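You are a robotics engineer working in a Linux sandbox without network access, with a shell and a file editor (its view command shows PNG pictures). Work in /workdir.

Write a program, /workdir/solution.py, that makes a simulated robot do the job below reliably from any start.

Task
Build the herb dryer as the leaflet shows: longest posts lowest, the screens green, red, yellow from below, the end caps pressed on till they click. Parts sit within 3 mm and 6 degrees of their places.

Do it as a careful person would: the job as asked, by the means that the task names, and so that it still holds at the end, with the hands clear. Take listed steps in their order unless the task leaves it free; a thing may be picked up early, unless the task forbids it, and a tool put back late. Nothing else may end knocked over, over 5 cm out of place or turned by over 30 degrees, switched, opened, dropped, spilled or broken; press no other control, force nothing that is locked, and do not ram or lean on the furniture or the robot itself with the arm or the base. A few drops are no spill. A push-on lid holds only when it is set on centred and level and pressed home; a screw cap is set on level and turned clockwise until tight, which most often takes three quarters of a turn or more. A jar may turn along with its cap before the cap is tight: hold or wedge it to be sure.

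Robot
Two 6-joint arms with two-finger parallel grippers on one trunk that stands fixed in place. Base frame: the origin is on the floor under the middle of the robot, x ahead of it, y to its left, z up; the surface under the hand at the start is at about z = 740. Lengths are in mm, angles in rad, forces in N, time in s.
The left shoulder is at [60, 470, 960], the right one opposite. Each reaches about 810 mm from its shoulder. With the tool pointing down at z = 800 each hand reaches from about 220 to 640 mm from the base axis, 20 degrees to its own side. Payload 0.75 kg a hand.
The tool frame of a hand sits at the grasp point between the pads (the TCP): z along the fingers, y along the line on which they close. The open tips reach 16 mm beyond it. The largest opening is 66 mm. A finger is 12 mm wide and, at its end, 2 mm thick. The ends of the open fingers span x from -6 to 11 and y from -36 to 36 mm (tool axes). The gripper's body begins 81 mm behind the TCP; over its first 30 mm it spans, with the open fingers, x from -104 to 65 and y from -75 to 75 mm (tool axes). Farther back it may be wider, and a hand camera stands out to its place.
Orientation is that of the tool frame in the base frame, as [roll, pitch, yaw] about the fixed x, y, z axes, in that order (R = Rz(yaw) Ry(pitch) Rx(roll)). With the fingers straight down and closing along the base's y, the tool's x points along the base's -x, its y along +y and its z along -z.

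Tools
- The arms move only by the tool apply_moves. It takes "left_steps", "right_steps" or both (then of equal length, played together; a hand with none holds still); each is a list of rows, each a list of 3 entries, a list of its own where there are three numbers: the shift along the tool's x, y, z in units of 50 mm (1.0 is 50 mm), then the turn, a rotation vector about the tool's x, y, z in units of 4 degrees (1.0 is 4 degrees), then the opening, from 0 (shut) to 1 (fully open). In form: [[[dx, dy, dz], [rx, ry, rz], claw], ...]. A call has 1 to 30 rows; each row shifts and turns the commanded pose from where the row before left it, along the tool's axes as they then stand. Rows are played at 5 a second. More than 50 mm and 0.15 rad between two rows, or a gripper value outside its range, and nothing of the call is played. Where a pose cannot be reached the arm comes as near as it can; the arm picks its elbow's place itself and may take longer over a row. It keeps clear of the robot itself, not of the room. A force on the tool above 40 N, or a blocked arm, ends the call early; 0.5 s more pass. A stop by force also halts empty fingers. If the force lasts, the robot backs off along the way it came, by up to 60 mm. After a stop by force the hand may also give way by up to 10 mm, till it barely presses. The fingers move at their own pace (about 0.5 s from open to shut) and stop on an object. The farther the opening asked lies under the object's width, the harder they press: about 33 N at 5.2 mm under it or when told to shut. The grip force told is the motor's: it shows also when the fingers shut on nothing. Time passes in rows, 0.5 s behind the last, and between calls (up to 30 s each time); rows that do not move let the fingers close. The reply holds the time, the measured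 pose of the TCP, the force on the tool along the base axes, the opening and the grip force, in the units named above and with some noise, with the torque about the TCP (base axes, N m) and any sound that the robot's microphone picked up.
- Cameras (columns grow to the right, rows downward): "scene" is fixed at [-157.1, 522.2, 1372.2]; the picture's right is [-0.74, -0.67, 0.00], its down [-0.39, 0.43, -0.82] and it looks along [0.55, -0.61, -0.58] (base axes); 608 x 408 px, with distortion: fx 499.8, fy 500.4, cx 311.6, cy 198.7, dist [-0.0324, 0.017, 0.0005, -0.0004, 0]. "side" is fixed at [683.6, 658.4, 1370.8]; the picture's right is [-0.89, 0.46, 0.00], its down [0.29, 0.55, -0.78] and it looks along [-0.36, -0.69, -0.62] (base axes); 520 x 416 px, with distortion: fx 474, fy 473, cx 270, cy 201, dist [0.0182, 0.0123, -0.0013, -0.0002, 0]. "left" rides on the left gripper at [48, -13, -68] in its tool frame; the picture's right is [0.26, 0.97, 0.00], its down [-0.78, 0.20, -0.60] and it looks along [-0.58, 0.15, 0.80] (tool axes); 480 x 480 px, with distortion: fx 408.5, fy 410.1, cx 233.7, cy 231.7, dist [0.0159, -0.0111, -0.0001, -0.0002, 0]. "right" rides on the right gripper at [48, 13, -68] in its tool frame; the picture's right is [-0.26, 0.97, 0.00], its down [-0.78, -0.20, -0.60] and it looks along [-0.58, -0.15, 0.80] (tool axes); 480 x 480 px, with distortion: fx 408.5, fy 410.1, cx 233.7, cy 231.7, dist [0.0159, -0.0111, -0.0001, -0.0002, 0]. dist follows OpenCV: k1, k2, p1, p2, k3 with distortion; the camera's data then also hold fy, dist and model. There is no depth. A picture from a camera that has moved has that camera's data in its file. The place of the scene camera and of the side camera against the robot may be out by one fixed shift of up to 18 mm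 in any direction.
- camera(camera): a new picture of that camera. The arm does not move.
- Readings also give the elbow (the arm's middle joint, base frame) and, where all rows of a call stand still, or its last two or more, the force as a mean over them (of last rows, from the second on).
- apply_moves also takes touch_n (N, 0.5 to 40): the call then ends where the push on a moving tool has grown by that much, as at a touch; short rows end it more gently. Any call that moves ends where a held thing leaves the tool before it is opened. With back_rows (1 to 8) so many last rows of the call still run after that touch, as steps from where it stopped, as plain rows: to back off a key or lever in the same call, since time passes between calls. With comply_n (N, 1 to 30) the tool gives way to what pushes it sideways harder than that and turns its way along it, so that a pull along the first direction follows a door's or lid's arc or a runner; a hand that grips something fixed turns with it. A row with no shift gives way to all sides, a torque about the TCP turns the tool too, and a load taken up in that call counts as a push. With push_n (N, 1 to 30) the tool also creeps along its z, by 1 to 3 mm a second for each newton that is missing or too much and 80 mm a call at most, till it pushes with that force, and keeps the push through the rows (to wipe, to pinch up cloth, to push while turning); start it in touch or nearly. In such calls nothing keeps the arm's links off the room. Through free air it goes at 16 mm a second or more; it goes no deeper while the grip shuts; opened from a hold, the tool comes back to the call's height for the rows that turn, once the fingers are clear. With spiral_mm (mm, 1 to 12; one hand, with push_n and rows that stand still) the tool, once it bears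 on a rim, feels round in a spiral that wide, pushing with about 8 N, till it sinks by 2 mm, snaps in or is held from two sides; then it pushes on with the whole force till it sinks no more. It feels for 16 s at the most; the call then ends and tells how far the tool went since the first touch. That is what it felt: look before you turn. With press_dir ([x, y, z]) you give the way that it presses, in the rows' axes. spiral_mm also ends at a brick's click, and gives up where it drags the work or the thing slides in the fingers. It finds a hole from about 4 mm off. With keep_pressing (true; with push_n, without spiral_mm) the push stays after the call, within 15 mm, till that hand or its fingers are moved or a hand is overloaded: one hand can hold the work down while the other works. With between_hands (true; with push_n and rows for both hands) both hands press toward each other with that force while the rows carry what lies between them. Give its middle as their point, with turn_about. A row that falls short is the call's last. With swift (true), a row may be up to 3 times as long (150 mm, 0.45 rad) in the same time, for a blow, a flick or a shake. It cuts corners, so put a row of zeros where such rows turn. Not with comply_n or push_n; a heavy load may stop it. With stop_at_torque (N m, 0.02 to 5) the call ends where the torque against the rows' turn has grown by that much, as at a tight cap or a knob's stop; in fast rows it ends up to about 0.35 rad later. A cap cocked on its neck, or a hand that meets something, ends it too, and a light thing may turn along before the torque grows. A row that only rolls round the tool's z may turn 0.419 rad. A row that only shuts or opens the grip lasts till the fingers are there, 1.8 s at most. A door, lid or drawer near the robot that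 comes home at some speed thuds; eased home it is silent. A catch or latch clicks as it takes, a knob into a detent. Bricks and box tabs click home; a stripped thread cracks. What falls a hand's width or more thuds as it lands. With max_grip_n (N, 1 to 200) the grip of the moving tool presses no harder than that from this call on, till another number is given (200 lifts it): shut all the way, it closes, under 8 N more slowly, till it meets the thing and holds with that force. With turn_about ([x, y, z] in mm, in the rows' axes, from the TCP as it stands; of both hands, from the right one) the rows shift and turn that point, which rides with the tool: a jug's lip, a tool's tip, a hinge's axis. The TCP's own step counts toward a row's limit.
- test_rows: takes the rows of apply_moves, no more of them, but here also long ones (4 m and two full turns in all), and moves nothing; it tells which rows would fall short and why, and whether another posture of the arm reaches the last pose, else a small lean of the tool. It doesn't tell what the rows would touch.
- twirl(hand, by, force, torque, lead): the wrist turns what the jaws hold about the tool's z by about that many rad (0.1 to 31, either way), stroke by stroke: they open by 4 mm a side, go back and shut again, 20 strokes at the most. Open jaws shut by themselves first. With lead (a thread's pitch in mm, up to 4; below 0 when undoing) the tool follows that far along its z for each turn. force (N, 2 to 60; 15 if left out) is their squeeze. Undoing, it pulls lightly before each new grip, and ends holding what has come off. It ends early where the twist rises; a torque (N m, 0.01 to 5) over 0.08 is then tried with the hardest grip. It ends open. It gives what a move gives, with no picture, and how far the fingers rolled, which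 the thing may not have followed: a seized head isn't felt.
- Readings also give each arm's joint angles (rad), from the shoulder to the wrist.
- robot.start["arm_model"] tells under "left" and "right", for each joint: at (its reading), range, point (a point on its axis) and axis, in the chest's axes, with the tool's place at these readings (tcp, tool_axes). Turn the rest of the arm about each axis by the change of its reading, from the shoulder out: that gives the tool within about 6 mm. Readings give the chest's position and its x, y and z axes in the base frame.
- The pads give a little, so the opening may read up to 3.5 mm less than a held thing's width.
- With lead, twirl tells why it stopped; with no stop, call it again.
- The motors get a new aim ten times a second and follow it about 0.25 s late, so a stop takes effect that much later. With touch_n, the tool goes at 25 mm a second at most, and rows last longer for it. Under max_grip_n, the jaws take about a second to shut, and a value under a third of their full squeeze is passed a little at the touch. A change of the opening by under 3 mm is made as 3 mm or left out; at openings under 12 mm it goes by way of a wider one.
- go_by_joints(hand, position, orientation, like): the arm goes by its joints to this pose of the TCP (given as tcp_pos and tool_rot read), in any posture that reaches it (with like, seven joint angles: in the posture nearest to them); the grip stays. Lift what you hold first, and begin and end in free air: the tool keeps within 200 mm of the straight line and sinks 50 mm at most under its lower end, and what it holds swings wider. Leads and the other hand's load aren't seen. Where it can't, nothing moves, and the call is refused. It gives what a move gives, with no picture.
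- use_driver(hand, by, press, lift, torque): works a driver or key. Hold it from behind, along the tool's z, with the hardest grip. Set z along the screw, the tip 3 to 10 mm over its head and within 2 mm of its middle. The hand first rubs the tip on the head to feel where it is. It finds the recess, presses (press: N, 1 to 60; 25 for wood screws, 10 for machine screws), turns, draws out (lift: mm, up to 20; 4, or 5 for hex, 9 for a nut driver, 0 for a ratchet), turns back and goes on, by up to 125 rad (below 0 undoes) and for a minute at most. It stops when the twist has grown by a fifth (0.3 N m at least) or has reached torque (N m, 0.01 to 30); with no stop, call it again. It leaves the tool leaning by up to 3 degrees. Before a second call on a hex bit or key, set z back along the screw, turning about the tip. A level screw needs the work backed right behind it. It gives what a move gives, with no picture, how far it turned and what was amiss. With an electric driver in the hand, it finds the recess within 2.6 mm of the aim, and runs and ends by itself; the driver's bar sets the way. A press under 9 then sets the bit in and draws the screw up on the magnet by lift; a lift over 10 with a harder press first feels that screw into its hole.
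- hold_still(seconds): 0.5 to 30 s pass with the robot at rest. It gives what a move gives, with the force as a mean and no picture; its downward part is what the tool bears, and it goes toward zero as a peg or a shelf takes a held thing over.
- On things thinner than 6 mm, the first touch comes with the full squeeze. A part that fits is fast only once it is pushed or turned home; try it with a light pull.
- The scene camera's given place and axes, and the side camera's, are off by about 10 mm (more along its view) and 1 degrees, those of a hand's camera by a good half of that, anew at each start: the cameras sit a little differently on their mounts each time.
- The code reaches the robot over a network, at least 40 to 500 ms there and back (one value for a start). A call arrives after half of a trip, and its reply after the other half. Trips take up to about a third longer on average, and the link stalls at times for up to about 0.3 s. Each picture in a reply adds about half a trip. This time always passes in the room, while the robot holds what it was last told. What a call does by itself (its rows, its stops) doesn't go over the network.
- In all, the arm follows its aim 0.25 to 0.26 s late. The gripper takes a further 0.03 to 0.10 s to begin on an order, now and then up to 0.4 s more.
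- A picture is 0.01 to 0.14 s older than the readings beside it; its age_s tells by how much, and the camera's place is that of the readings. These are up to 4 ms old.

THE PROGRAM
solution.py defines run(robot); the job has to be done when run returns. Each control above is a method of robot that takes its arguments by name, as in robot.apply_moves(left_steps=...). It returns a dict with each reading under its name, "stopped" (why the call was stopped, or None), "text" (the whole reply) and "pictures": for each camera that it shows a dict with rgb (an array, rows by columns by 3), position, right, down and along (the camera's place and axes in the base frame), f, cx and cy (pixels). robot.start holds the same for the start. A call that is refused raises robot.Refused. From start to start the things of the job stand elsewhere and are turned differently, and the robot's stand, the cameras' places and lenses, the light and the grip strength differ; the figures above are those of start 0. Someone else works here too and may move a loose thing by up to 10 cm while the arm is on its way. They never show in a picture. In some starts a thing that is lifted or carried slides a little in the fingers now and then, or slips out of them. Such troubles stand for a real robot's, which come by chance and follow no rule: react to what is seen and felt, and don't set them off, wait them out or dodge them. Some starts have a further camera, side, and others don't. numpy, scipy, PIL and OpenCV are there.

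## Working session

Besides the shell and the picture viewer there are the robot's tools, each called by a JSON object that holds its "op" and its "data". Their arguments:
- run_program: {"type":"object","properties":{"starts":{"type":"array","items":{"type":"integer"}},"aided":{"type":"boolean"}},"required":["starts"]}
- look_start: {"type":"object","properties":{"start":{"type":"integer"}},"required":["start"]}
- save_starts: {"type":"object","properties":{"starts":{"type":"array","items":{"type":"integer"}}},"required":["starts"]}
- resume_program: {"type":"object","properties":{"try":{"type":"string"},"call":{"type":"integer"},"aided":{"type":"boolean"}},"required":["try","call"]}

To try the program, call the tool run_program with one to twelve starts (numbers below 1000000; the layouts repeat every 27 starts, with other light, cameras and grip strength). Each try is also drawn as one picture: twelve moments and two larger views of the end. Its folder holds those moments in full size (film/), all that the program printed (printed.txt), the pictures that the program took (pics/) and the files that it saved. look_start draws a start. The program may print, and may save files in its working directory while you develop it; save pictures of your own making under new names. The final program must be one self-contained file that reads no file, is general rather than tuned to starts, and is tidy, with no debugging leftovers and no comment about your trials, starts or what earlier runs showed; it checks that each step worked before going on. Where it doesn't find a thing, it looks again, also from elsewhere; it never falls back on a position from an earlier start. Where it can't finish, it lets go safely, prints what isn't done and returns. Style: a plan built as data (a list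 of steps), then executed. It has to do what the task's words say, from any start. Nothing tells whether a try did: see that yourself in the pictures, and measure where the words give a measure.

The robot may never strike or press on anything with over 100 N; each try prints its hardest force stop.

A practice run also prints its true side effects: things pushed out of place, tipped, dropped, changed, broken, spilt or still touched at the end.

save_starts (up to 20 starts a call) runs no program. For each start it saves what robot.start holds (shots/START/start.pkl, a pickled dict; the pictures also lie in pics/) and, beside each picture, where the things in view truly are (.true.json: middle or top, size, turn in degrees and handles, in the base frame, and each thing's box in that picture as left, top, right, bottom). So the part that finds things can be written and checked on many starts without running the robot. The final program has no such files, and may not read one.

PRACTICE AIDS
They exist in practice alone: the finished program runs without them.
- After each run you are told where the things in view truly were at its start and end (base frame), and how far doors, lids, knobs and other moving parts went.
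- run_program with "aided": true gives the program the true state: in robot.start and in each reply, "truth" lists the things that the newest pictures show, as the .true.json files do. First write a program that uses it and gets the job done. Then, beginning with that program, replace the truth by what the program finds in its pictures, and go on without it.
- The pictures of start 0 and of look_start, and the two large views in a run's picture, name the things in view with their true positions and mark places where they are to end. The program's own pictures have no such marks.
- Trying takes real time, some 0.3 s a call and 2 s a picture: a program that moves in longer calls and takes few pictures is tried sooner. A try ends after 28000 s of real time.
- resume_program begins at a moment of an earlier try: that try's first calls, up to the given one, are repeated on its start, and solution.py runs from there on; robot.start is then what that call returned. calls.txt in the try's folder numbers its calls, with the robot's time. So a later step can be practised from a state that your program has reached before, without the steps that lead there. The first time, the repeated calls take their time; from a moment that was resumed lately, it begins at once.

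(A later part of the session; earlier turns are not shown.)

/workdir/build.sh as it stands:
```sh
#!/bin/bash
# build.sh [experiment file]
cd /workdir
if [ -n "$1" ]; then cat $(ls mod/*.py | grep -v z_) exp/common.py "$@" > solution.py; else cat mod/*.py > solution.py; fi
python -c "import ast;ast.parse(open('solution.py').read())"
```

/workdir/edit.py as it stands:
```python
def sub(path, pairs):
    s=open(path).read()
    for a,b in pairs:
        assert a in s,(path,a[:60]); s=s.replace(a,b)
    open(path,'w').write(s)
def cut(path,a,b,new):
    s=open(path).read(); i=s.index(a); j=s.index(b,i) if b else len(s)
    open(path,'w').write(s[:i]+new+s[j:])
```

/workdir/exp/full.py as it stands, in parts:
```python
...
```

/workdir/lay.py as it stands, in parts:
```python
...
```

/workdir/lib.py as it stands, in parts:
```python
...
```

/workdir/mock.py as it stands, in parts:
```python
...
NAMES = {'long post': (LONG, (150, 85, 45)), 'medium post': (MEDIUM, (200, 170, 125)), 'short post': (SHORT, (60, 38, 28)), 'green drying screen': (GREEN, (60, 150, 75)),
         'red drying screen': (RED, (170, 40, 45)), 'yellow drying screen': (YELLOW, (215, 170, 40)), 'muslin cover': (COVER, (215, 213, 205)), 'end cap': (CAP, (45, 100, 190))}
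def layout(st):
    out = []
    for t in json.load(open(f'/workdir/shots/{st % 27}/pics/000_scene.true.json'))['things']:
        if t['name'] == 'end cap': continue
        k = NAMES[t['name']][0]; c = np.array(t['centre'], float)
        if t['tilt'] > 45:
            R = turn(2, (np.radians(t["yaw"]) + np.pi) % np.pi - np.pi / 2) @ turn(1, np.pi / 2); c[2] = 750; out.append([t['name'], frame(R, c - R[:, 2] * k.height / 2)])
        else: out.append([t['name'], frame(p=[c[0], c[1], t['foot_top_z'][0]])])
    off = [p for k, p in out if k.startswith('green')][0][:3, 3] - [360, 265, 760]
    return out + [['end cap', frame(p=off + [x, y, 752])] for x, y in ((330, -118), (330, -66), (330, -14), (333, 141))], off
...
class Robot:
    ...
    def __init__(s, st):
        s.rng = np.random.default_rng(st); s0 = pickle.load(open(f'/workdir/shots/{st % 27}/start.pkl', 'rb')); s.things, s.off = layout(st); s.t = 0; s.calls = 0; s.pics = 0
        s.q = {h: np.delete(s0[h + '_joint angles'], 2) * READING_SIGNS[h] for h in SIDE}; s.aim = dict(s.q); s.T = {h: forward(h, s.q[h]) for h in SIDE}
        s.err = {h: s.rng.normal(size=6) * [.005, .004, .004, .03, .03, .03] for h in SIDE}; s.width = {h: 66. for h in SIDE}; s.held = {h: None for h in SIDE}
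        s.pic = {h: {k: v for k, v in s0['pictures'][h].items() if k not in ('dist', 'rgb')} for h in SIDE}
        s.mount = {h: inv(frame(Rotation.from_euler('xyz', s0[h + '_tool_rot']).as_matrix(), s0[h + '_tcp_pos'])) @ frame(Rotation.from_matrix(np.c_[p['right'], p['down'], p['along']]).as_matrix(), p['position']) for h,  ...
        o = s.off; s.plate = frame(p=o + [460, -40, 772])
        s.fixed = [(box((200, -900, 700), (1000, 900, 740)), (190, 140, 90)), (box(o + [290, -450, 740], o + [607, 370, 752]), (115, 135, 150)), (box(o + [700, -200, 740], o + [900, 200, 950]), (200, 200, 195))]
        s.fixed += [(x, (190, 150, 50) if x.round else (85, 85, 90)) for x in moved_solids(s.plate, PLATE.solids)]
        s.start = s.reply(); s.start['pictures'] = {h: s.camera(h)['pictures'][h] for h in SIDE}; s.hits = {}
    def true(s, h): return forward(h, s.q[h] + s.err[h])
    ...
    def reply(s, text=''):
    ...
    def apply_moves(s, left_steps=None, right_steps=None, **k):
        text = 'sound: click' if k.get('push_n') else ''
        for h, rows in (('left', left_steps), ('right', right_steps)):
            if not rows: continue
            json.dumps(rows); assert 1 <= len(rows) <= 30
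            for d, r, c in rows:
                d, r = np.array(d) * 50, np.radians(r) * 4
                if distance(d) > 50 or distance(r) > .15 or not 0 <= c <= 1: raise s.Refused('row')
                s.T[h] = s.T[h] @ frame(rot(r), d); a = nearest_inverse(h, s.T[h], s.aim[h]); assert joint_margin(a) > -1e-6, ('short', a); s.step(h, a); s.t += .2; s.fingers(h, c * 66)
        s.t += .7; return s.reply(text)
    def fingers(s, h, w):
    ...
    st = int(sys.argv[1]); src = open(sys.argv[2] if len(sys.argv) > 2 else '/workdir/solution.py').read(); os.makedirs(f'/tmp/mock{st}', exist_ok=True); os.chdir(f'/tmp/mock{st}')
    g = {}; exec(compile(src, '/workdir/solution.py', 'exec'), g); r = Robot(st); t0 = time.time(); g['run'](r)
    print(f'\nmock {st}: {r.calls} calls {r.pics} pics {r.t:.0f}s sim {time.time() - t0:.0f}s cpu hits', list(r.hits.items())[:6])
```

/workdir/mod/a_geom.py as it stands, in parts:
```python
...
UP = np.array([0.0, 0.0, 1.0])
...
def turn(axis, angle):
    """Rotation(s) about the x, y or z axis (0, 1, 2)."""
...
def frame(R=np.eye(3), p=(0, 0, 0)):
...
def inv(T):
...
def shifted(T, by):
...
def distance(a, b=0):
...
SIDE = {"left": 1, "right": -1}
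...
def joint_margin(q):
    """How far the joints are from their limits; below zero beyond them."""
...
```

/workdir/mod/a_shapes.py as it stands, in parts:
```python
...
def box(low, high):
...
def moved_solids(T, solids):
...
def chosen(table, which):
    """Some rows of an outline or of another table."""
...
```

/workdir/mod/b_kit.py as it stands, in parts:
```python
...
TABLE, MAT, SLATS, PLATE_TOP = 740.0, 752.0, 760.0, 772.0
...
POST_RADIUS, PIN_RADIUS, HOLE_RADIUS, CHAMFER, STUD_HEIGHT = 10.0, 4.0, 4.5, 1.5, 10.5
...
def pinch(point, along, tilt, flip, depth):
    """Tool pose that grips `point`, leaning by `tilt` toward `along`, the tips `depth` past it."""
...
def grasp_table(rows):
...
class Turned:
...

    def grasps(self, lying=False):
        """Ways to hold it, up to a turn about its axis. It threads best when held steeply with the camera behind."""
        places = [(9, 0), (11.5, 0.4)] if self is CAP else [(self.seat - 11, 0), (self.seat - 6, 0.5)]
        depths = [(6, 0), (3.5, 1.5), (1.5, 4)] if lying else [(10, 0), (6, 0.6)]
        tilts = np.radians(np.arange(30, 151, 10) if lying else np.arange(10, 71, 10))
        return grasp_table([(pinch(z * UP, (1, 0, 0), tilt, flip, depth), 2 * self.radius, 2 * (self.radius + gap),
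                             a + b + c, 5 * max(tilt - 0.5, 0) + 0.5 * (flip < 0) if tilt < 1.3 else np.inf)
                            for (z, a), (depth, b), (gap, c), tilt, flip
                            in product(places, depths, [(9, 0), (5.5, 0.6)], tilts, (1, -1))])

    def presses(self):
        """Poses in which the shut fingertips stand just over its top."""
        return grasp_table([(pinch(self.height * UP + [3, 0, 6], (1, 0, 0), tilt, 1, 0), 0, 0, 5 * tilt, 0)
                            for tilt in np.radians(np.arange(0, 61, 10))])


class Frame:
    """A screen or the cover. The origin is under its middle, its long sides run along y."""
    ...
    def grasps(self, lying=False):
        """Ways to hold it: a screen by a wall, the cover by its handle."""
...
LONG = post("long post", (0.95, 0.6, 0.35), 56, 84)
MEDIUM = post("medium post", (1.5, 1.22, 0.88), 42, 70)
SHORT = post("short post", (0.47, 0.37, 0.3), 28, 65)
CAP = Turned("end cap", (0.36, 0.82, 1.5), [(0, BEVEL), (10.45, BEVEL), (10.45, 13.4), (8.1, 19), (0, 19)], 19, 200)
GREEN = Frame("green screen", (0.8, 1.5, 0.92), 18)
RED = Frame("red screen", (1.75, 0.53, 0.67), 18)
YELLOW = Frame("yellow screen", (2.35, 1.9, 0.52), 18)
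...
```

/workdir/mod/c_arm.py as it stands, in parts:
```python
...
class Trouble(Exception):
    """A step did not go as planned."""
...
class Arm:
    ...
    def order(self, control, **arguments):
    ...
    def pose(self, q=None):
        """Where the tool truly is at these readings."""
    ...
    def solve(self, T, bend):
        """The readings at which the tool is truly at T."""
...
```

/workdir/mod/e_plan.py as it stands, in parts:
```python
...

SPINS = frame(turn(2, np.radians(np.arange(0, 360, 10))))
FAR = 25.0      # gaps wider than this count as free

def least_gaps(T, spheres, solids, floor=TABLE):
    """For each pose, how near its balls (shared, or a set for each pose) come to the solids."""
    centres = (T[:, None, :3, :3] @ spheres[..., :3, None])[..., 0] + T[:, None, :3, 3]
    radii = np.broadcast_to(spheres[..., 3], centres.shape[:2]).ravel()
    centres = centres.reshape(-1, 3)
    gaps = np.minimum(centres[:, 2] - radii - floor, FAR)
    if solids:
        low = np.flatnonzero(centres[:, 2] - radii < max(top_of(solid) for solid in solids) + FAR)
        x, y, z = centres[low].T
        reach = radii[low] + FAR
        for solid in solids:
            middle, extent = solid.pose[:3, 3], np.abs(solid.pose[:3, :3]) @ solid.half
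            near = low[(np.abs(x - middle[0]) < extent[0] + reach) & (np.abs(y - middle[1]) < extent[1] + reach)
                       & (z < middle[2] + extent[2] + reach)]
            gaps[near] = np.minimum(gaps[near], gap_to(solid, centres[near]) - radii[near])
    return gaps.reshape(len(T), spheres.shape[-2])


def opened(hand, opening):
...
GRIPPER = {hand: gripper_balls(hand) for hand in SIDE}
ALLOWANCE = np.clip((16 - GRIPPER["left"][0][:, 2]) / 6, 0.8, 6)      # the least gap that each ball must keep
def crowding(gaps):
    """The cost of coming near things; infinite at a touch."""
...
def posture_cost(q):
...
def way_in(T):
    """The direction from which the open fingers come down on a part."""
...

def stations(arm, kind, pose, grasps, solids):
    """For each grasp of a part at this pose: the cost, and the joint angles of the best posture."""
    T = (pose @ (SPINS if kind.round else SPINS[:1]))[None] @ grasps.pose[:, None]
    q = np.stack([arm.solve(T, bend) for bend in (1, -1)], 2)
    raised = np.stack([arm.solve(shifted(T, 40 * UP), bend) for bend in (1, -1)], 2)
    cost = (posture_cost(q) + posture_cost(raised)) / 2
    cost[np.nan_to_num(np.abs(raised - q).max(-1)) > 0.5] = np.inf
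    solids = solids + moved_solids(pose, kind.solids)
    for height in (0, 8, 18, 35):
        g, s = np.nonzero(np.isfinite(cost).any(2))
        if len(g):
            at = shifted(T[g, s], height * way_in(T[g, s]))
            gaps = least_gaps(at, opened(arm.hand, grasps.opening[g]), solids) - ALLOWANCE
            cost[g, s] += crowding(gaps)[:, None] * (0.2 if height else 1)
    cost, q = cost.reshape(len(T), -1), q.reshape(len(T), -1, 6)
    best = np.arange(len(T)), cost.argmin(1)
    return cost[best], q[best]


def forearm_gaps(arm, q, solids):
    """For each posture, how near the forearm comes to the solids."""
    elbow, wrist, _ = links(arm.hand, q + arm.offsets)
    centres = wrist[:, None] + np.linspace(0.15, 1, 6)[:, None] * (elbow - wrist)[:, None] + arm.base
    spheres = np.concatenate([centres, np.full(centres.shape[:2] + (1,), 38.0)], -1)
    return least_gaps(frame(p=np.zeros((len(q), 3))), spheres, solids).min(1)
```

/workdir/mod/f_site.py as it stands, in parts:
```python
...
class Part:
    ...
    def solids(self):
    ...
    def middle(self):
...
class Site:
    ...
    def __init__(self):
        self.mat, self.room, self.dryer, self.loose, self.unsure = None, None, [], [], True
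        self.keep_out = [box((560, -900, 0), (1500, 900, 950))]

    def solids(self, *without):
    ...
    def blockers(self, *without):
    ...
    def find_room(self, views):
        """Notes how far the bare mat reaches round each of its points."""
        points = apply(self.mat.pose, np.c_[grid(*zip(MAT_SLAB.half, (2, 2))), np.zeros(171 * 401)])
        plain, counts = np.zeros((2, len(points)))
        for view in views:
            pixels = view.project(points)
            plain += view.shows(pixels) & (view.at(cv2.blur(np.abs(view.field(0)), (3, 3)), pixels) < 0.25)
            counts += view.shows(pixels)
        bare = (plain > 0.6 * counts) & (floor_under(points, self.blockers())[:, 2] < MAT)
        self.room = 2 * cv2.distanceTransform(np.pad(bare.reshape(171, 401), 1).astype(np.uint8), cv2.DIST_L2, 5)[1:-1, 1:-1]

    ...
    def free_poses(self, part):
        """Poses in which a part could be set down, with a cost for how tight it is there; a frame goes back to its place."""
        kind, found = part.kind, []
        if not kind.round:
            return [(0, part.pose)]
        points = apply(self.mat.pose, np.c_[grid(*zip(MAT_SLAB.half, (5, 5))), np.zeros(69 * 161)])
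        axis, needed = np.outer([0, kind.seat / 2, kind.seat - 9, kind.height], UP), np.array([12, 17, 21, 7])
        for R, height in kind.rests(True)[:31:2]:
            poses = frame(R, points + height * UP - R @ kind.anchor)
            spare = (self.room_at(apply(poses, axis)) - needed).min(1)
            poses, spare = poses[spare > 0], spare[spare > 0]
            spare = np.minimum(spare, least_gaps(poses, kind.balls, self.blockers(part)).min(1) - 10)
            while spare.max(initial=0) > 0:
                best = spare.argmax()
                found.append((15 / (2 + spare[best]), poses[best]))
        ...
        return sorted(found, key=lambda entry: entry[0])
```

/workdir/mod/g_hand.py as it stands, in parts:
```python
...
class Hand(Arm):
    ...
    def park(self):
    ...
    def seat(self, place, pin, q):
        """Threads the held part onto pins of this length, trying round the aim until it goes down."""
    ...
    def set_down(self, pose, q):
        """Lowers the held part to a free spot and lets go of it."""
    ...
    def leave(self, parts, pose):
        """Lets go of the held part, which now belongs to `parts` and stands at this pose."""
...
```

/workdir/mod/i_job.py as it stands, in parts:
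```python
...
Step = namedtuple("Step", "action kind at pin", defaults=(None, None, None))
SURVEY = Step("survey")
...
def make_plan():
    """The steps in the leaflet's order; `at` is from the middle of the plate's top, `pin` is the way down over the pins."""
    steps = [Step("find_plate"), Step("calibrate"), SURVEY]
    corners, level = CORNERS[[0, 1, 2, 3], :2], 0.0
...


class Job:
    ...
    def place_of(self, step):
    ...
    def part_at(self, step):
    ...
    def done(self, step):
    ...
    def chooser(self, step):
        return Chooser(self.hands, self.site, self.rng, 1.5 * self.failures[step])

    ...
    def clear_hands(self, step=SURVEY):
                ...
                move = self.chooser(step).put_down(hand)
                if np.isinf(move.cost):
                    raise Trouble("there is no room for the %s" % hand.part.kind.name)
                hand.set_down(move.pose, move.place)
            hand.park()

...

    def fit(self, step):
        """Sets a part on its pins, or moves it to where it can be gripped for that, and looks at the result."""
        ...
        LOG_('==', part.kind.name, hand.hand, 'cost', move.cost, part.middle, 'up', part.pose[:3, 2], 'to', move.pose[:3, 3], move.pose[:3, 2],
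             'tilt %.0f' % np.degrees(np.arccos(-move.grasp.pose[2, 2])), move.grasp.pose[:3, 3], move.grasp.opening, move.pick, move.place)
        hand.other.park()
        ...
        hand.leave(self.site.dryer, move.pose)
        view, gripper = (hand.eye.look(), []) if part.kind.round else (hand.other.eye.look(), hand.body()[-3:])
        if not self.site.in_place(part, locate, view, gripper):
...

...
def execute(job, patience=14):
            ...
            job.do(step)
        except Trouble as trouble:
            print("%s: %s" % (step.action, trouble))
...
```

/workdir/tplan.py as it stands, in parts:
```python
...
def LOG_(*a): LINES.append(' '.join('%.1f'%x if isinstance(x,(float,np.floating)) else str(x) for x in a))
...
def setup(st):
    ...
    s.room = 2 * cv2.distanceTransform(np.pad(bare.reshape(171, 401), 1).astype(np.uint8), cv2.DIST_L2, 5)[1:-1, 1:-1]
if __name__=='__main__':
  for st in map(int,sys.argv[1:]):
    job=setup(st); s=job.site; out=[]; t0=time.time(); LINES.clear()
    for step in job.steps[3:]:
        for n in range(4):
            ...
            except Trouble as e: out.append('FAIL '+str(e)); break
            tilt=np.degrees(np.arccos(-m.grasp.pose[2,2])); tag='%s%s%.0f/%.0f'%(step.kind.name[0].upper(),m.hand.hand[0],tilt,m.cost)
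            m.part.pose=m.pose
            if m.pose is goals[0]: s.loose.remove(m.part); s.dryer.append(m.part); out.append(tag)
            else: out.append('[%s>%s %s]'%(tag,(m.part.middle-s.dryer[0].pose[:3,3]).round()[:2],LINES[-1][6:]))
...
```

```bash
cd /workdir; export OMP_NUM_THREADS=1; (timeout 570 python tplan.py 2 6 22 24 23 11 > /tmp/p1.txt 2>&1 &  timeout 570 python tplan.py 14 21 17 9 5 16 > /tmp/p2.txt 2>&1; wait); echo; cat /tmp/p1.txt /tmp/p2.txt
```

```text
2 [ 510. -140.] 47s Lr40/7 Lr10/6 Lr20/6 Lr10/5 Gl50/12 Mr30/6 Mr20/6 Mr20/5 Mr10/6 Rr0/8 Sr30/7 Sr10/6 Sl30/7 Sr10/6 FAIL no hand can bring the yellow screen to its place
6 [560.  10.] 30s Ll30/6 Lr30/7 Ll20/5 Lr20/5 Gl35/9 Ml30/7 Mr40/8 Ml20/6 FAIL no hand can bring the medium post to its place
22 [460. -90.] 83s Ll30/6 Lr10/5 Ll20/5 Lr10/5 Gl30/10 Ml30/6 Mr10/6 Mr10/6 [Ml130/14>[-170.  -94.] 309 [ 3.75 14.48 10.39]] Mr40/10 Rr0/8 Sr30/6 Sr10/6 Sl20/6 Sr20/6 Yl40/9 Mr10/6 Er30/9 pr30 Er20/7 pr10 Er20/8 pr20 Er10/7 pr0
24 [ 460. -140.] 83s Lr30/6 Lr10/5 Lr20/5 Lr10/5 Gr40/10 Mr30/6 Mr10/5 Mr10/5 [Ml120/16>[-170.  -43.] 284 [ 3.75 15.76  9.16]] Mr30/9 Rr0/8 Sr30/6 Sr10/6 Sr10/6 Sr10/6 Yl50/10 Mr5/6 Er20/9 pr20 Er20/8 pr0 Er10/7 pr10 Er10/7 pr0
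23 [ 510. -140.] 42s Lr40/7 Lr10/6 Lr20/6 Lr10/5 Gr45/10 Ml50/10 Mr30/6 Ml30/6 Mr10/5 Rr0/8 Sr40/7 Sr30/6 Sr10/6 FAIL no hand can bring the short post to its place
11 [460. -90.] 104s Ll30/6 Lr10/5 Ll20/5 Lr10/5 Gl30/10 Mr30/6 Mr10/5 Ml20/6 [Ml120/11>[-170.   67.] 287 [ 3.75 10.89 10.04]] Mr40/10 Rr0/8 Sr30/6 Sr10/6 Sr10/6 [Sl120/10>[-162.  116.] 357 [ 3.75 10.4   9.96]] Sl50/10 Yl40/9 Mr10/6 Er30/9 pr30 Er20/7 pr10 Er20/8 pr20 Er10/7 pr0
14 [460.  10.] 108s Ll20/5 Lr20/5 Ll10/5 Lr10/5 Gl5/9 Ml30/6 Mr20/5 Ml10/5 [Ml120/13>[-170.   68.] 292 [ 3.75 12.59  9.52]] Ml30/10 Rr15/9 Sl20/6 Sr30/6 Sl10/6 [Sr110/11>[-134. -155.] 371 [ 3.75 10.5   9.44]] Sr30/9 Yl15/9 Mr55/7 El20/8 pl20 Er20/8 pr20 El10/7 pl0 Er10/7 pr10
21 [460. -90.] 116s Ll30/6 Lr10/5 Ll20/5 Lr10/5 Gl30/10 Ml30/6 Mr30/6 Mr10/6 [Ml120/11>[-170.   97.] 305 [ 3.75 11.04  9.01]] Mr30/9 Rr0/8 Sl30/7 Sr20/6 Sl20/6 [Sr110/9>[-150. -160.] 377 [3.75 8.98 9.04]] Sr30/9 Yl40/9 Mr10/6 Er30/9 pr30 Er20/7 pr10 Er20/8 pr20 Er10/7 pr0
17 [510. -40.] 42s Ll30/6 Lr20/5 Ll20/5 Lr10/5 Gl35/10 Ml30/6 Mr20/6 Ml30/6 FAIL no hand can bring the medium post to its place
9 [ 460. -140.] 90s Lr30/6 Lr10/5 Lr20/5 Lr10/5 Gr35/9 Mr30/6 Mr10/6 Mr10/5 [Mr130/12>[-170.   18.] 303 [ 3.75 11.78 10.82]] Mr50/10 Rr0/8 Sr30/7 Sr10/6 Sr10/6 Sr30/7 Yl50/10 Mr5/6 Er20/9 pr20 Er20/8 pr0 Er10/7 pr10 Er10/7 pr0
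5 [460.  10.] 78s Ll20/5 Lr20/5 Ll10/5 Lr10/5 Gl5/9 Ml10/6 Mr20/5 Mr40/7 [Ml120/11>[-170. -158.] 321 [ 3.75 10.88 10.06]] Mr40/10 Rr15/9 Sl30/7 Sr30/7 Sl10/6 Sr10/6 Yl15/9 Mr55/7 El20/8 pl20 Er20/8 pr20 El10/7 pl0 Er10/7 pr10
16 [ 460. -140.] 87s Lr30/6 Lr10/6 Lr10/6 Lr10/5 Gr35/9 Mr30/6 Mr10/5 Mr10/6 Mr10/5 Rr0/8 Sl40/8 Sr30/7 Sl30/7 [Sr120/9>[-172. -168.] 358 [ 3.75  9.13 10.17]] Sr40/10 Yl50/10 Mr5/6 Er20/9 pr20 Er20/8 pr0 Er10/7 pr10 Er10/7 pr0
```

```bash
cd /workdir; cat > tdiag.py <<'EOF'
from tplan import *
def diag(st,kind,near,lying):
    job=setup(st); s=job.site; part=min([p for p in s.loose if p.kind is kind],key=lambda p:distance(p.middle[:2],near)); G=kind.grasps(lying)
    gone=[LONG,GREEN,MEDIUM,RED,SHORT,YELLOW]; gone=gone[:gone.index(kind)+1]; s.loose=[p for p in s.loose if p is part or p.kind not in gone]
    nb=sorted([p for p in s.loose if p is not part],key=lambda p:distance(p.middle,part.middle))[:3]
    print('==',st,kind.name,part.middle,part.pose[:3,2],[(p.kind.name[:3],p.middle.round()[:2]) for p in nb])
    for h in job.hands:
        for name,sol in [('none',[]),('mat',s.mat.solids),('mat+keep',s.mat.solids+s.keep_out),('all',s.solids(part))]+[('-'+p.kind.name[:3],s.solids(part,p)) for p in nb]:
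            c,q=stations(h,kind,part.pose,G,sol); c=c+G.cost; g=c.argmin()
            print('  ',h.hand,name,np.isfinite(c).sum(),'%.1f'%c[g],*(('tilt %.0f'%np.degrees(np.arccos(-G.pose[g,2,2])),q[g]) if np.isfinite(c[g]) else ()))
            if not np.isfinite(c[g]) and name=='none': break
if __name__=='__main__':
    diag(20,SHORT,(643,46),True); diag(6,MEDIUM,(748,-304),True); diag(17,MEDIUM,(698,-299),True); diag(2,YELLOW,(560,165),False)
EOF
python tdiag.py; python lay.py 23 2 | grep -v ==
```

```text
== 20 short post [643.  46. 750.] [1.   0.03 0.  ] [('yel', array([510., 165.])), ('end', array([333.,  41.])), ('end', array([ 330., -114.]))]
   left none 2 11.1 tilt 140 [-0.79  1.2   0.81  0.99  0.62 -1.58]
   left mat 0 inf
   left mat+keep 0 inf
   left all 0 inf
   left -yel 0 inf
   left -end 0 inf
   left -end 0 inf
   right none 0 inf
== 6 medium post [ 748. -304.  750.] [0.99 0.14 0.  ] [('red', array([ 610., -295.])), ('sho', array([ 693., -140.])), ('mus', array([ 460., -295.]))]
   left none 0 inf
   right none 36 5.3 tilt 130 [ 0.26  1.12  0.89 -0.18  0.44 -2.88]
   right mat 26 5.4 tilt 130 [ 0.26  1.14  0.84 -0.17  0.47  0.24]
   right mat+keep 23 5.5 tilt 130 [ 0.26  1.12  0.89 -0.18  0.44 -2.88]
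   right all 0 inf
   right -red 23 5.5 tilt 130 [ 0.26  1.12  0.89 -0.18  0.44 -2.88]
   right -sho 0 inf
   right -mus 0 inf
== 17 medium post [ 698. -299.  750.] [1.   0.05 0.  ] [('sho', array([ 644., -274.])), ('sho', array([ 622., -227.])), ('red', array([ 560., -345.]))]
   left none 0 inf
   right none 82 4.9 tilt 120 [ 0.3   1.01  1.04 -0.23  0.59 -2.73]
   right mat 70 4.9 tilt 120 [ 0.3   1.01  1.04 -0.23  0.59 -2.73]
   right mat+keep 34 5.0 tilt 120 [ 0.3   1.01  1.04 -0.23  0.59 -2.73]
   right all 0 inf
   right -sho 10 8.1 tilt 120 [ 0.3   1.03  1.   -0.22  0.61 -2.75]
   right -sho 0 inf
   right -red 0 inf
== 2 yellow screen [560. 165. 769.] [0. 0. 1.] [('end', array([383.,  41.])), ('end', array([ 380., -114.])), ('end', array([ 380., -166.]))]
   left none 398 4.0 tilt 0 [-0.6   0.89  1.1   0.    1.15  0.97]
   left mat 398 4.0 tilt 0 [-0.6   0.89  1.1   0.    1.15  0.97]
   left mat+keep 347 4.0 tilt 0 [-0.6   0.89  1.1   0.    1.15  0.97]
   left all 347 4.0 tilt 0 [-0.6   0.89  1.1   0.    1.15  0.97]
   left -end 347 4.0 tilt 0 [-0.6   0.89  1.1   0.    1.15  0.97]
   left -end 347 4.0 tilt 0 [-0.6   0.89  1.1   0.    1.15  0.97]
   left -end 347 4.0 tilt 0 [-0.6   0.89  1.1   0.    1.15  0.97]
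   right none 0 inf
   lon 590,-12,752; lon 510,-320,752; lon 430,40,752; lon 510,-268,752; gre 410,165,760 y-90; med 652,-465,752; med 644,6,752; med 357,-328,752; med 651,137,752; red 560,-445,760 y-90; sho 343,-225,752; sho 325,182,752; sho 648,-286,752; sho 669,-37,740; yel 560,165,760 y-90; mus 410,-445,760 y-90
   lon 590,-12,752; lon 510,-320,752; lon 430,40,752; lon 510,-268,752; gre 410,165,760 y-90; med 352,-256,752; med 322,38,752; med 639,-278,752; med 323,116,752; red 560,-445,760 y-90; sho 360,-302,752; sho 554,34,752; sho 553,-320,752; sho 320,-64,752; yel 560,165,760 y-90; mus 410,-445,760 y-90
```

```bash
cd /workdir; cat > /tmp/ed2.py <<'EOF'
from edit import *
cut('mod/b_kit.py', '''    def grasps(self, lying=False):
        """Ways to hold it, up''', '''    def presses''', '''    def grasps(self, lying=False):
        """Ways to hold it, up to a turn about its axis. It threads best when held high and steeply, the camera behind."""
        body, rows = 2 * self.radius, []
        places = [(9, body, 0, 0), (11.5, body, 0.4, 0)]
        if self is not CAP:
            makeshifts = [(6, body), (15, body)] if lying else [(self.height - 9, 2 * PIN_RADIUS)]
            places = [(self.seat - 11, body, 0, 0), (self.seat - 6, body, 0.5, 0)] + [(*at, 1, np.inf) for at in makeshifts]
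        depths = [(6, 0), (3.5, 1.5), (1.5, 4)] if lying else [(10, 0), (6, 0.6), (3.5, 2.5)]
        tilts = np.radians(np.r_[30:111:10, 115:146:5] if lying else np.r_[10:51:10, 55:71:5])
        for (z, width, a, threading), (depth, b), (gap, c), tilt, flip in product(places, depths, [(9, 0), (5.5, 0.6)], tilts, (1, -1)):
            threading += 5 * max(tilt - 0.5, 0) + 0.5 * (flip < 0) if tilt < 1.3 else np.inf
            rows.append((pinch(z * UP, (1, 0, 0), tilt, flip, depth), width, width + 2 * gap, a + b + c, threading))
        return grasp_table(rows)

''')
sub('mod/e_plan.py', [('SPINS = frame(turn(2, np.radians(np.arange(0, 360, 10))))\n', '')])
cut('mod/e_plan.py', 'def stations(', 'def forearm_gaps', '''def stations(arm, kind, pose, grasps, solids):
    """For each grasp of a part at this pose: the cost, and the joint angles of the best posture."""
    spins = np.radians(np.arange(0, 360, 10 if abs(pose[2, 2]) > 0.5 else 5) if kind.round else [0])
    T = (pose @ frame(turn(2, spins)))[None] @ grasps.pose[:, None]
    grasp, spin = np.nonzero((T[..., 2, 2] < -0.2) & (np.abs(T[..., 2, 1]) < 0.55))
    T = T[grasp, spin]
    q = np.stack([arm.solve(T, bend) for bend in (1, -1)], 1)
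    raised = np.stack([arm.solve(shifted(T, 40 * UP), bend) for bend in (1, -1)], 1)
    cost = (posture_cost(q) + posture_cost(raised)) / 2 + 5 * T[:, 2:3, 1] ** 2
    cost[np.nan_to_num(np.abs(raised - q).max(-1)) > 0.5] = np.inf
    solids = solids + moved_solids(pose, kind.solids)
    for height in (0, 8, 18, 35):
        left = np.flatnonzero(np.isfinite(cost).any(1))
        if len(left):
            at = shifted(T[left], height * way_in(T[left]))
            gaps = least_gaps(at, opened(arm.hand, grasps.opening[grasp[left]]), solids) - ALLOWANCE
            cost[left] += crowding(gaps)[:, None] * (0.2 if height else 1)
    costs, postures = np.full((len(grasps.cost), len(spins), 2), np.inf), np.zeros((len(grasps.cost), len(spins), 2, 6))
    costs[grasp, spin], postures[grasp, spin] = cost, np.nan_to_num(q)
    best = np.arange(len(costs)), costs.reshape(len(costs), -1).argmin(1)
    return costs.reshape(len(costs), -1)[best], postures.reshape(len(costs), -1, 6)[best]


''')
sub('mod/e_plan.py', [('''        reach = radii[low] + FAR
        for solid in solids:
            middle, extent = solid.pose[:3, 3], np.abs(solid.pose[:3, :3]) @ solid.half
''', '''        reach = radii[low] + FAR
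        least, most = centres[low].min(0, initial=1e4) - 70, centres[low].max(0, initial=-1e4) + 70
        for solid in solids:
            middle, extent = solid.pose[:3, 3], np.abs(solid.pose[:3, :3]) @ solid.half
            if (middle + extent < least).any() or (middle - extent > most).any():
                continue
''')])
sub('mod/f_site.py', [
('self.mat, self.room, self.dryer, self.loose, self.unsure = None, None, [], [], True', 'self.mat, self.room, self.dryer, self.loose, self.racks, self.unsure = None, None, [], [], [], True'),
('''with a cost for how tight it is there; a frame goes back to its place."""''', '''with a cost for how tight it is there."""'''),
('''            return [(0, part.pose)]
''', '''            poses = [rack for rack in self.racks if least_gaps(rack[None], kind.balls, self.blockers(part)).min() > 2]
            return [(0, pose) for pose in poses] + [(2, part.pose)]
'''),
('''        """Notes how far the bare mat reaches round each of its points."""
''', '''        """Notes how far the bare mat reaches round each of its points, and where frames lay at first."""
        self.racks = self.racks or [part.pose for part in self.loose if not part.kind.round]
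'''),
])
EOF
python /tmp/ed2.py
cat > mod/h_choose.py <<'EOF'


# ---------------------------------------------------------------- choosing hand, part and grasp

Move = namedtuple("Move", "cost hand part grasp pick place pose")
Reach = namedtuple("Reach", "cost q")
RELAY_COST = 25.0


def cheapest(moves):
    return min(moves, key=lambda move: move.cost, default=Move(np.inf, *[None] * 6))


def lies(kind, pose):
    return kind.round and pose[2, 2] < 0.95


def shortlist(grasps, reach):
    """The few best grasps with their costs, if there are any."""
    cost = reach.cost + grasps.cost
    best = np.argsort(cost)[:min(10, np.isfinite(cost).sum())]
    return [(chosen(grasps, best), chosen(reach, best))] if len(best) else []


class Chooser:
    """Weighs the ways to bring a part somewhere; with `whim` above zero it also takes less obvious ones.
    `goals` holds for each kind the places on the dryer that are still empty, in their order."""

    def __init__(self, hands, site, goals, rng, whim):
        self.hands, self.site, self.goals, self.rng, self.whim = hands, site, goals, rng, whim

    def reach(self, hand, part, pose, grasps, solids=None):
        return Reach(*stations(hand, part.kind, pose, grasps, solids or self.site.solids(part)))

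    def picks(self, part, solids=None):
        """For each hand, what its grasps of the part cost where the part is now."""
        grasps = part.kind.grasps(lies(part.kind, part.pose))
        return [(hand, grasps, self.reach(hand, part, part.pose, grasps, solids)) for hand in self.hands]

    def threading(self, kind, goal, lying):
        """For each hand, what it costs to set a part on the goal in each grasp."""
        grasps, options = kind.grasps(lying), []
        usable = np.isfinite(grasps.threading)
        for hand in self.hands:
            cost, q = grasps.threading.astype(float), np.zeros((len(usable), 6))
            more, q[usable] = stations(hand, kind, goal, chosen(grasps, usable), self.site.solids())
            cost[usable] += more
            options.append((hand, grasps, Reach(cost, q)))
        return options

    def move(self, hand, part, grasps, picks, places, pose):
        cost = picks.cost + places.cost + grasps.cost + 0.3 * distance(picks.q, places.q) + self.whim * self.rng.random(len(picks.q))
        best = cost.argmin()
        return Move(cost[best], hand, part, chosen(grasps, best), picks.q[best], places.q[best], pose)

    def later_solids(self, part):
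        """What will stand round a part when its turn has come."""
        plate, earlier = self.site.dryer[0].pose, list(self.goals)[:list(self.goals).index(part.kind)]
        tower = box((*-Frame.half, -1), (*Frame.half, self.goals[part.kind][0][2, 3] - PLATE_TOP))
        return self.site.solids(part, *(other for other in self.site.loose if other.kind in earlier)) + moved_solids(plate, [tower])

    def next_move(self, kind):
        """The move toward the first goal that leaves the best parts for the other goals, or one that prepares for it."""
        parts = [part for part in self.site.loose if part.kind is kind]
        if not parts:
            raise Trouble("no %s is to be seen" % kind.name)
        picks, moves = [self.picks(part) for part in parts], []
        for goal in self.goals[kind][:len(parts)]:
            places = {lying: self.threading(kind, goal, lying) for lying in {lies(kind, part.pose) for part in parts}}
            moves.append([cheapest(self.move(hand, part, grasps, pick, place, goal) for (hand, grasps, pick), (_, _, place)
                                   in zip(options, places[lies(kind, part.pose)])) for part, options in zip(parts, picks)])
        costs = np.minimum([[move.cost for move in row] for row in moves], RELAY_COST)
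        costs[0] = 1.1 * costs[0] + [100 * (not within_reach(options)) for options in picks]
        best = linear_sum_assignment(costs)[1][0]
        move = moves[0][best]
        if np.isinf(move.cost):
            move = self.relay(parts[best]) if within_reach(picks[best]) else self.make_way(parts[best])
        if np.isinf(move.cost):
            raise Trouble("no hand can bring the %s to its place" % kind.name)
        return move

    def relay(self, part, away_from=None):
        """The move that sets a part down where it can be gripped anew and taken to its goal."""
        kind, goal, later = part.kind, self.goals[part.kind][0], self.later_solids(part)
        firsts = [(hand, *few) for hand, grasps, reach in self.picks(part) for few in shortlist(grasps, reach)]
        seconds = {lying: [(hand, *few) for hand, grasps, reach in self.threading(kind, goal, lying) for few in shortlist(grasps, reach)]
                   for lying in {False, kind.round}}
        away_from, best, least = away_from or part, cheapest([]), np.inf
        for tight, pose in self.site.free_poses(part)[:400]:
            if distance(pose[:3, 3], away_from.pose[:3, 3]) < (40 if away_from is part else 130):
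                continue
            first = cheapest(self.move(hand, part, grasps, pick, self.reach(hand, part, pose, grasps), pose)
                             for hand, grasps, pick in firsts)
            if tight + first.cost + 6 < least:
                second = cheapest(self.move(hand, part, grasps, self.reach(hand, part, pose, grasps, later), place, goal)
                                  for hand, grasps, place in seconds[lies(kind, pose)])
                total = tight + first.cost + min(second.cost, RELAY_COST + 10 * lies(kind, pose))
                if total < least:
                    best, least, why = first, total, (tight, first.cost, second.cost)
        LOG_('relay', len(self.site.free_poses(part)), least < np.inf and np.array(why))
        return best

    def make_way(self, part):
        """The move that takes away a neighbour which keeps the hands from a part."""
        others = sorted((other for other in self.site.loose if other is not part), key=lambda other: distance(other.middle, part.middle))
        for group in [[other] for other in others[:4]] + [others[:2], others[:3]]:
            if within_reach(self.picks(part, self.site.solids(part, *group))):
                move = self.relay(group[0], part)
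                if np.isfinite(move.cost):
                    return move
        return cheapest([])

    def fetch(self):
        """The move that brings in a part to which the growing dryer would bar the way, if there is one."""
        for part in self.site.loose:
            if part.kind.round and not within_reach(self.picks(part, self.later_solids(part))):
                move = self.relay(part)
                if np.isfinite(move.cost):
                    return move
        return None

    def put_down(self, hand):
        """The move that sets the held part down again."""
        part, grasps = hand.part, grasp_table([hand.grasp._replace(pose=inv(hand.held))])
        move = cheapest(self.move(hand, part, grasps, Reach(tight + 3 * lies(part.kind, pose), hand.q[None]),
                                  self.reach(hand, part, pose, grasps), pose) for tight, pose in self.site.free_poses(part)[:400])
        if np.isinf(move.cost):
            raise Trouble("there is no room for the %s" % part.kind.name)
        return move

    def press(self, cap):
        """The hand and the posture that press a cap best."""
        grasps = CAP.presses()
        options = [(hand, self.reach(hand, cap, cap.pose, grasps)) for hand in self.hands]
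        move = cheapest(self.move(hand, cap, grasps, reach, reach, cap.pose) for hand, reach in options)
        if np.isinf(move.cost):
            raise Trouble("no hand reaches the top of an end cap")
        return move


def within_reach(options):
    return any(np.isfinite(reach.cost).any() for _, _, reach in options)
EOF
cat > /tmp/ed3.py <<'EOF'
from edit import *
sub('mod/i_job.py', [
('Step("calibrate"), SURVEY]', 'Step("calibrate"), SURVEY, Step("gather")]'),
('''        return Chooser(self.hands, self.site, self.rng, 1.5 * self.failures[step])''',
'''        goals = {}
        for other in self.steps:
            if other.action == "fit" and not self.done(other):
                goals.setdefault(other.kind, []).append(self.place_of(other))
        return Chooser(self.hands, self.site, goals, self.rng, 1.5 * self.failures[step])'''),
('''                if np.isinf(move.cost):
                    raise Trouble("there is no room for the %s" % hand.part.kind.name)
''', ''),
])
cut('mod/i_job.py', '    def fit(self', '''        view, gripper = (hand''', '''    def take(self, move):
        hand, part = move.hand, move.part
        LOG_('==', part.kind.name, hand.hand, 'cost', move.cost, part.middle, 'up', part.pose[:3, 2], 'to', move.pose[:3, 3], move.pose[:3, 2],
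             'tilt %.0f' % np.degrees(np.arccos(-move.grasp.pose[2, 2])), move.grasp.pose[:3, 3], move.grasp.opening, move.pick, move.place)
        hand.other.park()
        hand.cap = part if part.kind is CAP else None
        hand.pick(part, move.grasp, move.pick)

    def gather(self, step):
        """Brings in the parts that could not be reached later on."""
        for _ in self.site.loose[:4]:
            move = self.chooser(step).fetch()
            if move is None:
                return
            self.take(move)
            move.hand.set_down(move.pose, move.place)

    def fit(self, step):
        """Sets a part on its pins and looks at the result; or makes a move that has to come before that."""
        move = self.chooser(step).next_move(step.kind)
        hand, part = move.hand, move.part
        self.take(move)
        if not np.allclose(move.pose, self.place_of(step)):
            hand.set_down(move.pose, move.place)
            return
        hand.seat(move.pose, step.pin, move.place)
        hand.leave(self.site.dryer, move.pose)
''')
cut('tplan.py', "    for step in job.steps[3:]:", "            except Trouble", '''    s.racks=[p.pose for p in s.loose if not p.kind.round]
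    for step in job.steps[3:]:
        for n in range(5):
            if job.done(step): break
            try:
                if step.action=='press':
                    m=job.chooser(step).press(job.part_at(step)); m.part.clicked=True; out.append('p%s%.0f'%(m.hand.hand[0],np.degrees(np.arccos(-m.grasp.pose[2,2])))); continue
                m=job.chooser(step).next_move(step.kind) if step.kind else job.chooser(step).fetch()
                if m is None: job.finished.add(step); break
''')
sub('tplan.py', [('m.pose is goals[0]', 'step.kind and np.allclose(m.pose,job.place_of(step))'), ('step.kind.name[0].upper()', 'm.part.kind.name[0].upper()')])
EOF
python /tmp/ed3.py
export OMP_NUM_THREADS=1; (timeout 570 python tplan.py 2 6 23  > /tmp/p1.txt 2>&1 &  timeout 570 python tplan.py 17 20 12 > /tmp/p2.txt 2>&1; wait); echo; cat /tmp/p1.txt /tmp/p2.txt
```

```text
2 [ 510. -140.] 175s Lr40/7 Lr10/6 Lr20/6 Lr10/5 Gl50/12 Mr30/6 Mr20/6 Mr20/5 Mr10/6 Rr0/8 Sr30/7 Sr10/6 Sl30/7 Sr10/6 [Yl0/8>[-100.  305.] 4 [0.   8.04  inf]] Yr45/10 Mr10/6 Er30/9 pr30 Er20/8 pr10 Er20/8 pr20 Er10/7 pr0
6 [560.  10.] 121s Ll30/6 Lr30/7 Ll20/5 Lr20/5 Gl35/9 Ml30/7 Mr40/8 Ml20/6 [Mr125/12>[-160. -110.] 326 [ 3.75 11.95  9.62]] Mr30/10 Rr40/9 Sl30/11 Sr40/8 Sl20/7 Sr20/6 Yl45/9 Mr60/8 El40/10 pl40 Er40/10 pr40 El20/8 pl20 Er20/8 pr30
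23 [ 510. -140.] 189s [Sr55/8>[-166.  175.] 340 [3.75 8.27 6.2 ]] Lr40/7 Lr10/6 Lr20/6 Lr10/5 Gr35/11 Ml55/10 Mr30/6 Ml30/6 Mr10/5 Rr0/8 Sr40/7 Sr30/6 Sr20/6 Sr10/6 [Yl0/8>[-100.  305.] 4 [0.   8.04  inf]] Yr45/10 Mr10/6 Er30/9 pr30 Er20/8 pr10 Er20/8 pr20 Er10/7 pr0
17 [510. -40.] 172s Ll30/6 Lr20/5 Ll20/5 Lr10/5 Gl35/10 Ml30/6 Mr20/6 Ml30/6 [Sr65/6>[-166.  -65.] 351 [3.75 6.27 6.51]] [Mr120/11>[-150. -155.] 291 [ 3.75 10.51  9.25]] Mr30/9 Rr15/9 Sl30/7 Sr30/6 Sl20/7 Sr20/6 Yl40/9 Mr45/7 El40/10 pl40 Er30/8 pr30 El20/8 pl20 Er10/7 pr10
20 [ 460. -140.] 163s Lr30/6 Lr10/5 Lr20/5 Lr10/5 Gr35/9 Mr20/5 Mr10/6 Ml30/6 Mr20/6 Rr0/8 Sl40/8 Sr10/6 [Sr110/11>[-158.   91.] 373 [ 3.75 10.84  8.75]] Sr30/9 FAIL no hand can bring the short post to its place
12 [510. -40.] 170s Ll30/6 Lr20/6 Ll20/5 Lr10/5 Gl35/10 Ml30/6 Mr20/6 Ml10/6 [Mr120/11>[-159.   87.] 313 [ 3.75 10.99 10.06]] Ml50/10 Rr15/9 Sl30/7 Sr20/6 Sl20/7 Sr10/6 Yl40/9 Mr45/7 El40/10 pl40 Er30/8 pr30 El20/8 pl20 Er10/7 pr10
```

```bash
cd /workdir; python - <<'EOF'
from edit import *
sub('mod/h_choose.py', [('''def shortlist(grasps, reach):
    """The few best grasps with their costs, if there are any."""
    cost = reach.cost + grasps.cost
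    best = np.argsort(cost)[:min(10, np.isfinite(cost).sum())]
    return [(chosen(grasps, best), chosen(reach, best))] if len(best) else []
''','''def shortlist(options, count):
    """For each hand that has any, its best grasps with their costs."""
    lists = []
    for hand, grasps, reach in options:
        best = np.argsort(reach.cost + grasps.cost)[:min(count, np.isfinite(reach.cost).sum())]
        lists += [(hand, chosen(grasps, best), chosen(reach, best))] if len(best) else []
    return lists
'''),
('''        firsts = [(hand, *few) for hand, grasps, reach in self.picks(part) for few in shortlist(grasps, reach)]
        seconds = {lying: [(hand, *few) for hand, grasps, reach in self.threading(kind, goal, lying) for few in shortlist(grasps, reach)]
                   for lying in {False, kind.round}}
''','''        count = 12 if kind.round else 1000
        firsts = shortlist(self.picks(part), count)
        seconds = {lying: shortlist(self.threading(kind, goal, lying), count) for lying in {False, kind.round}}
''')])
EOF
cat > /tmp/d.py <<'EOF'
from tdiag import *
diag(20,SHORT,(643,46),True)
job=setup(20); s=job.site; part=min([p for p in s.loose if p.kind is SHORT],key=lambda p:distance(p.middle[:2],(643,46))); h=job.hands[0]; print(s.mat.pose[:3,3], part.pose[:3,3])
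rows=[]
for z,d,t,sp,fl in product((4,6,9,12),(6,3.5,1.5),range(100,146,3),range(-45,46,3),(1,-1)):
    rows.append((z,d,t,sp,fl))
rows=np.array(rows); T=np.array([part.pose@frame(turn(2,np.radians(sp)))@pinch(z*UP,(1,0,0),np.radians(t),fl,d) for z,d,t,sp,fl in rows])
q=h.solve(T,1); ok=joint_margin(q)>0.0; rows,T,q=rows[ok],T[ok],q[ok]
for op in (31,26):
  g=least_gaps(T,opened('left',op),s.mat.solids+s.keep_out)-ALLOWANCE
  sc=np.minimum(g.min(1),joint_margin(q)*50)
  for i in np.argsort(-sc)[:5]: print(op,rows[i],q[i],g[i].min(),GRIPPER['left'][0][g[i].argmin()])
EOF
python /tmp/d.py
```

```text
== 20 short post [643.  46. 750.] [1.   0.03 0.  ] [('yel', array([510., 165.])), ('end', array([333.,  41.])), ('end', array([ 330., -114.]))]
   left none 45 9.9 tilt 130 [-0.77  1.18  0.77  0.64  0.67  1.87]
   left mat 0 inf
   left mat+keep 0 inf
   left all 0 inf
   left -yel 0 inf
   left -end 0 inf
   left -end 0 inf
   right none 0 inf
[ 434. -140.  752.] [610.52  44.87 750.  ]
31 [ 12.    1.5 121.  -15.    1. ] [-0.7   1.22  0.61  0.26  0.76 -0.95] -2.3956297321046187 [11.74  5.84 -6.    4.08]
31 [ 12.    1.5 118.  -18.    1. ] [-0.67  1.22  0.61  0.14  0.75 -0.86] -2.747360361508622 [11.74  5.84 -6.    4.08]
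31 [ 12.    1.5 130.   -9.    1. ] [-0.76  1.22  0.67  0.6   0.73 -1.19] -2.805768610423112 [11.74  5.84 -6.    4.08]
31 [ 12.    1.5 127.  -12.    1. ] [-0.73  1.2   0.68  0.48  0.7  -1.12] -3.019832993328802 [11.74  5.84 -6.    4.08]
31 [ 12.    1.5 124.  -12.   -1. ] [-0.73  1.21  0.66  0.4   0.74  2.09] -3.084048630663912 [-6.6  -5.84 -6.    4.08]
26 [ 12.    1.5 121.  -15.    1. ] [-0.7   1.22  0.61  0.26  0.76 -0.95] -1.7471563458865895 [11.74  5.84 -6.    4.08]
26 [ 12.    1.5 130.   -9.    1. ] [-0.76  1.22  0.67  0.6   0.73 -1.19] -2.4146824478225395 [11.74  5.84 -6.    4.08]
26 [ 12.    1.5 127.  -12.    1. ] [-0.73  1.2   0.68  0.48  0.7  -1.12] -2.5000537662843922 [11.74  5.84 -6.    4.08]
26 [ 12.    1.5 124.  -12.   -1. ] [-0.73  1.21  0.66  0.4   0.74  2.09] -2.564269403619502 [-6.6  -5.84 -6.    4.08]
26 [ 12.    1.5 118.  -18.    1. ] [-0.67  1.22  0.61  0.14  0.75 -0.86] -2.5650805849680864 [ -96.  -12. -108.   17.]
```

```bash
cd /workdir; python - <<'EOF'
from edit import *
sub('mock.py', [
("def layout(st):", "NAMES = {n: (k, tuple(np.minimum(k.colour * 95, 255))) for n, (k, c) in NAMES.items()}\ndef layout(st):"),
("box(o + [290, -450, 740], o + [607, 370, 752])", "box(o + [264, -440, 740], o + [604, 360, 752])"),
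("(85, 85, 90)", "(95, 95, 95)"),
("        s.t += .7; return s.reply(text)", """        s.t += .7; r = s.reply(text)
        for h in SIDE:
            if s.width[h] < 1 and any(n == 'end cap' and distance(T[:3, 3], s.true(h)[:3, 3]) < 36 for n, T in s.things) and len(left_steps or right_steps) == 2: r['heard'] = 'snap'
        return r"""),
("r = Robot(st); t0", "g['Eye'].sight_fingers = lambda s, v: s.of_fingers.append(g['sighting'](None, s.told_mount, np.eye(6) * 1e6, (0.001, 0.15))); r = Robot(st); t0"),
])
EOF
./build.sh exp/full.py; export OMP_NUM_THREADS=1; (timeout 1500 python mock.py 3 > /tmp/m3.txt 2>&1 &  timeout 1500 python mock.py 23 > /tmp/m23.txt 2>&1; wait); cat /tmp/m3.txt /tmp/m23.txt; grep -v "^ *[0-9]* *[0-9.]*  *\(load\|goal\|hover\|down\|seat\|seen\|at\|width\|pick\|end\|-\|+\) " /tmp/mock3/log.txt | cut -c1-220 | head -70
```

```text
EXC TypeError("unsupported operand type(s) for -: 'builtin_function_or_method' and 'int'")
done 2 of 28

mock 3: 71 calls 31 pics 95s sim 10s cpu hits []
EXC TypeError("unsupported operand type(s) for -: 'builtin_function_or_method' and 'int'")
done 2 of 28

mock 23: 72 calls 31 pics 97s sim 10s cpu hits []
   5    0.0 plate left (480, 0) 455.40 -93.09 [ 0.   0.  -0.8]
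  30    0.0 cal left 3 [0.9 1.  0.7 0.8 0.5 0.9 0.9 3.7] [-0.2 -0.6  0.1 -1.  -0.8 -0.4] [ 3.5  2.4 -0.2]
  30    0.0 cal left 3 [0.9 1.  0.7 0.8 0.5 0.9 0.9 3.7] [-0.2 -0.6  0.1 -1.  -0.8 -0.4] [ 3.5  2.4 -0.2]
  56    0.0 cal right 3 [0.8 0.6 1.3 0.6 0.4 0.9 0.9 2.2] [-1.4 -0.  -0.2  5.7  0.4 -0.6] [-10.1   2.9  -0.1]
  56    0.0 cal right 3 [0.8 0.6 1.3 0.6 0.4 0.9 0.9 2.2] [-1.4 -0.  -0.2  5.7  0.4 -0.6] [-10.1   2.9  -0.1]
  99   94.8 mat 0.96 [ -0.   -0.   -0.  -26.5  -0.  -19.7]
  99   94.8 dryer 0.97 [ 0.   0.   0.  -0.1  0.   0.1]
  99   94.8 Traceback (most recent call last):
  File "/workdir/solution.py", line 1960, in run
    job = Job(robot, make_plan()[:NSTEPS]); execute(job); job.clear_hands()
                                            ~~~~~~~^^^^^
  File "/workdir/solution.py", line 1902, in execute
    job.do(step)
    ~~~~~~^^^^^^
  File "/workdir/solution.py", line 1735, in do
    getattr(self, step.action)(step)
    ~~~~~~~~~~~~~~~~~~~~~~~~~~^^^^^^
  File "/workdir/solution.py", line 1847, in survey
    site.find_parts(views, KINDS, suspects)
    ~~~~~~~~~~~~~~~^^^^^^^^^^^^^^^^^^^^^^^^
  File "/workdir/solution.py", line 1237, in find_parts
    for kind in filter(self.missing, kinds):
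                ~~~~~~^^^^^^^^^^^^^^^^^^^^^
  File "/workdir/solution.py", line 1179, in missing
    return kind.count - sum(part.kind is kind for part in self.dryer + self.loose)
           ~~~~~~~~~~~^~~~~~~~~~~~~~~~~~~~~~~~~~~~~~~~~~~~~~~~~~~~~~~~~~~~~~~~~~~~
TypeError: unsupported operand type(s) for -: 'builtin_function_or_method' and 'int'
```

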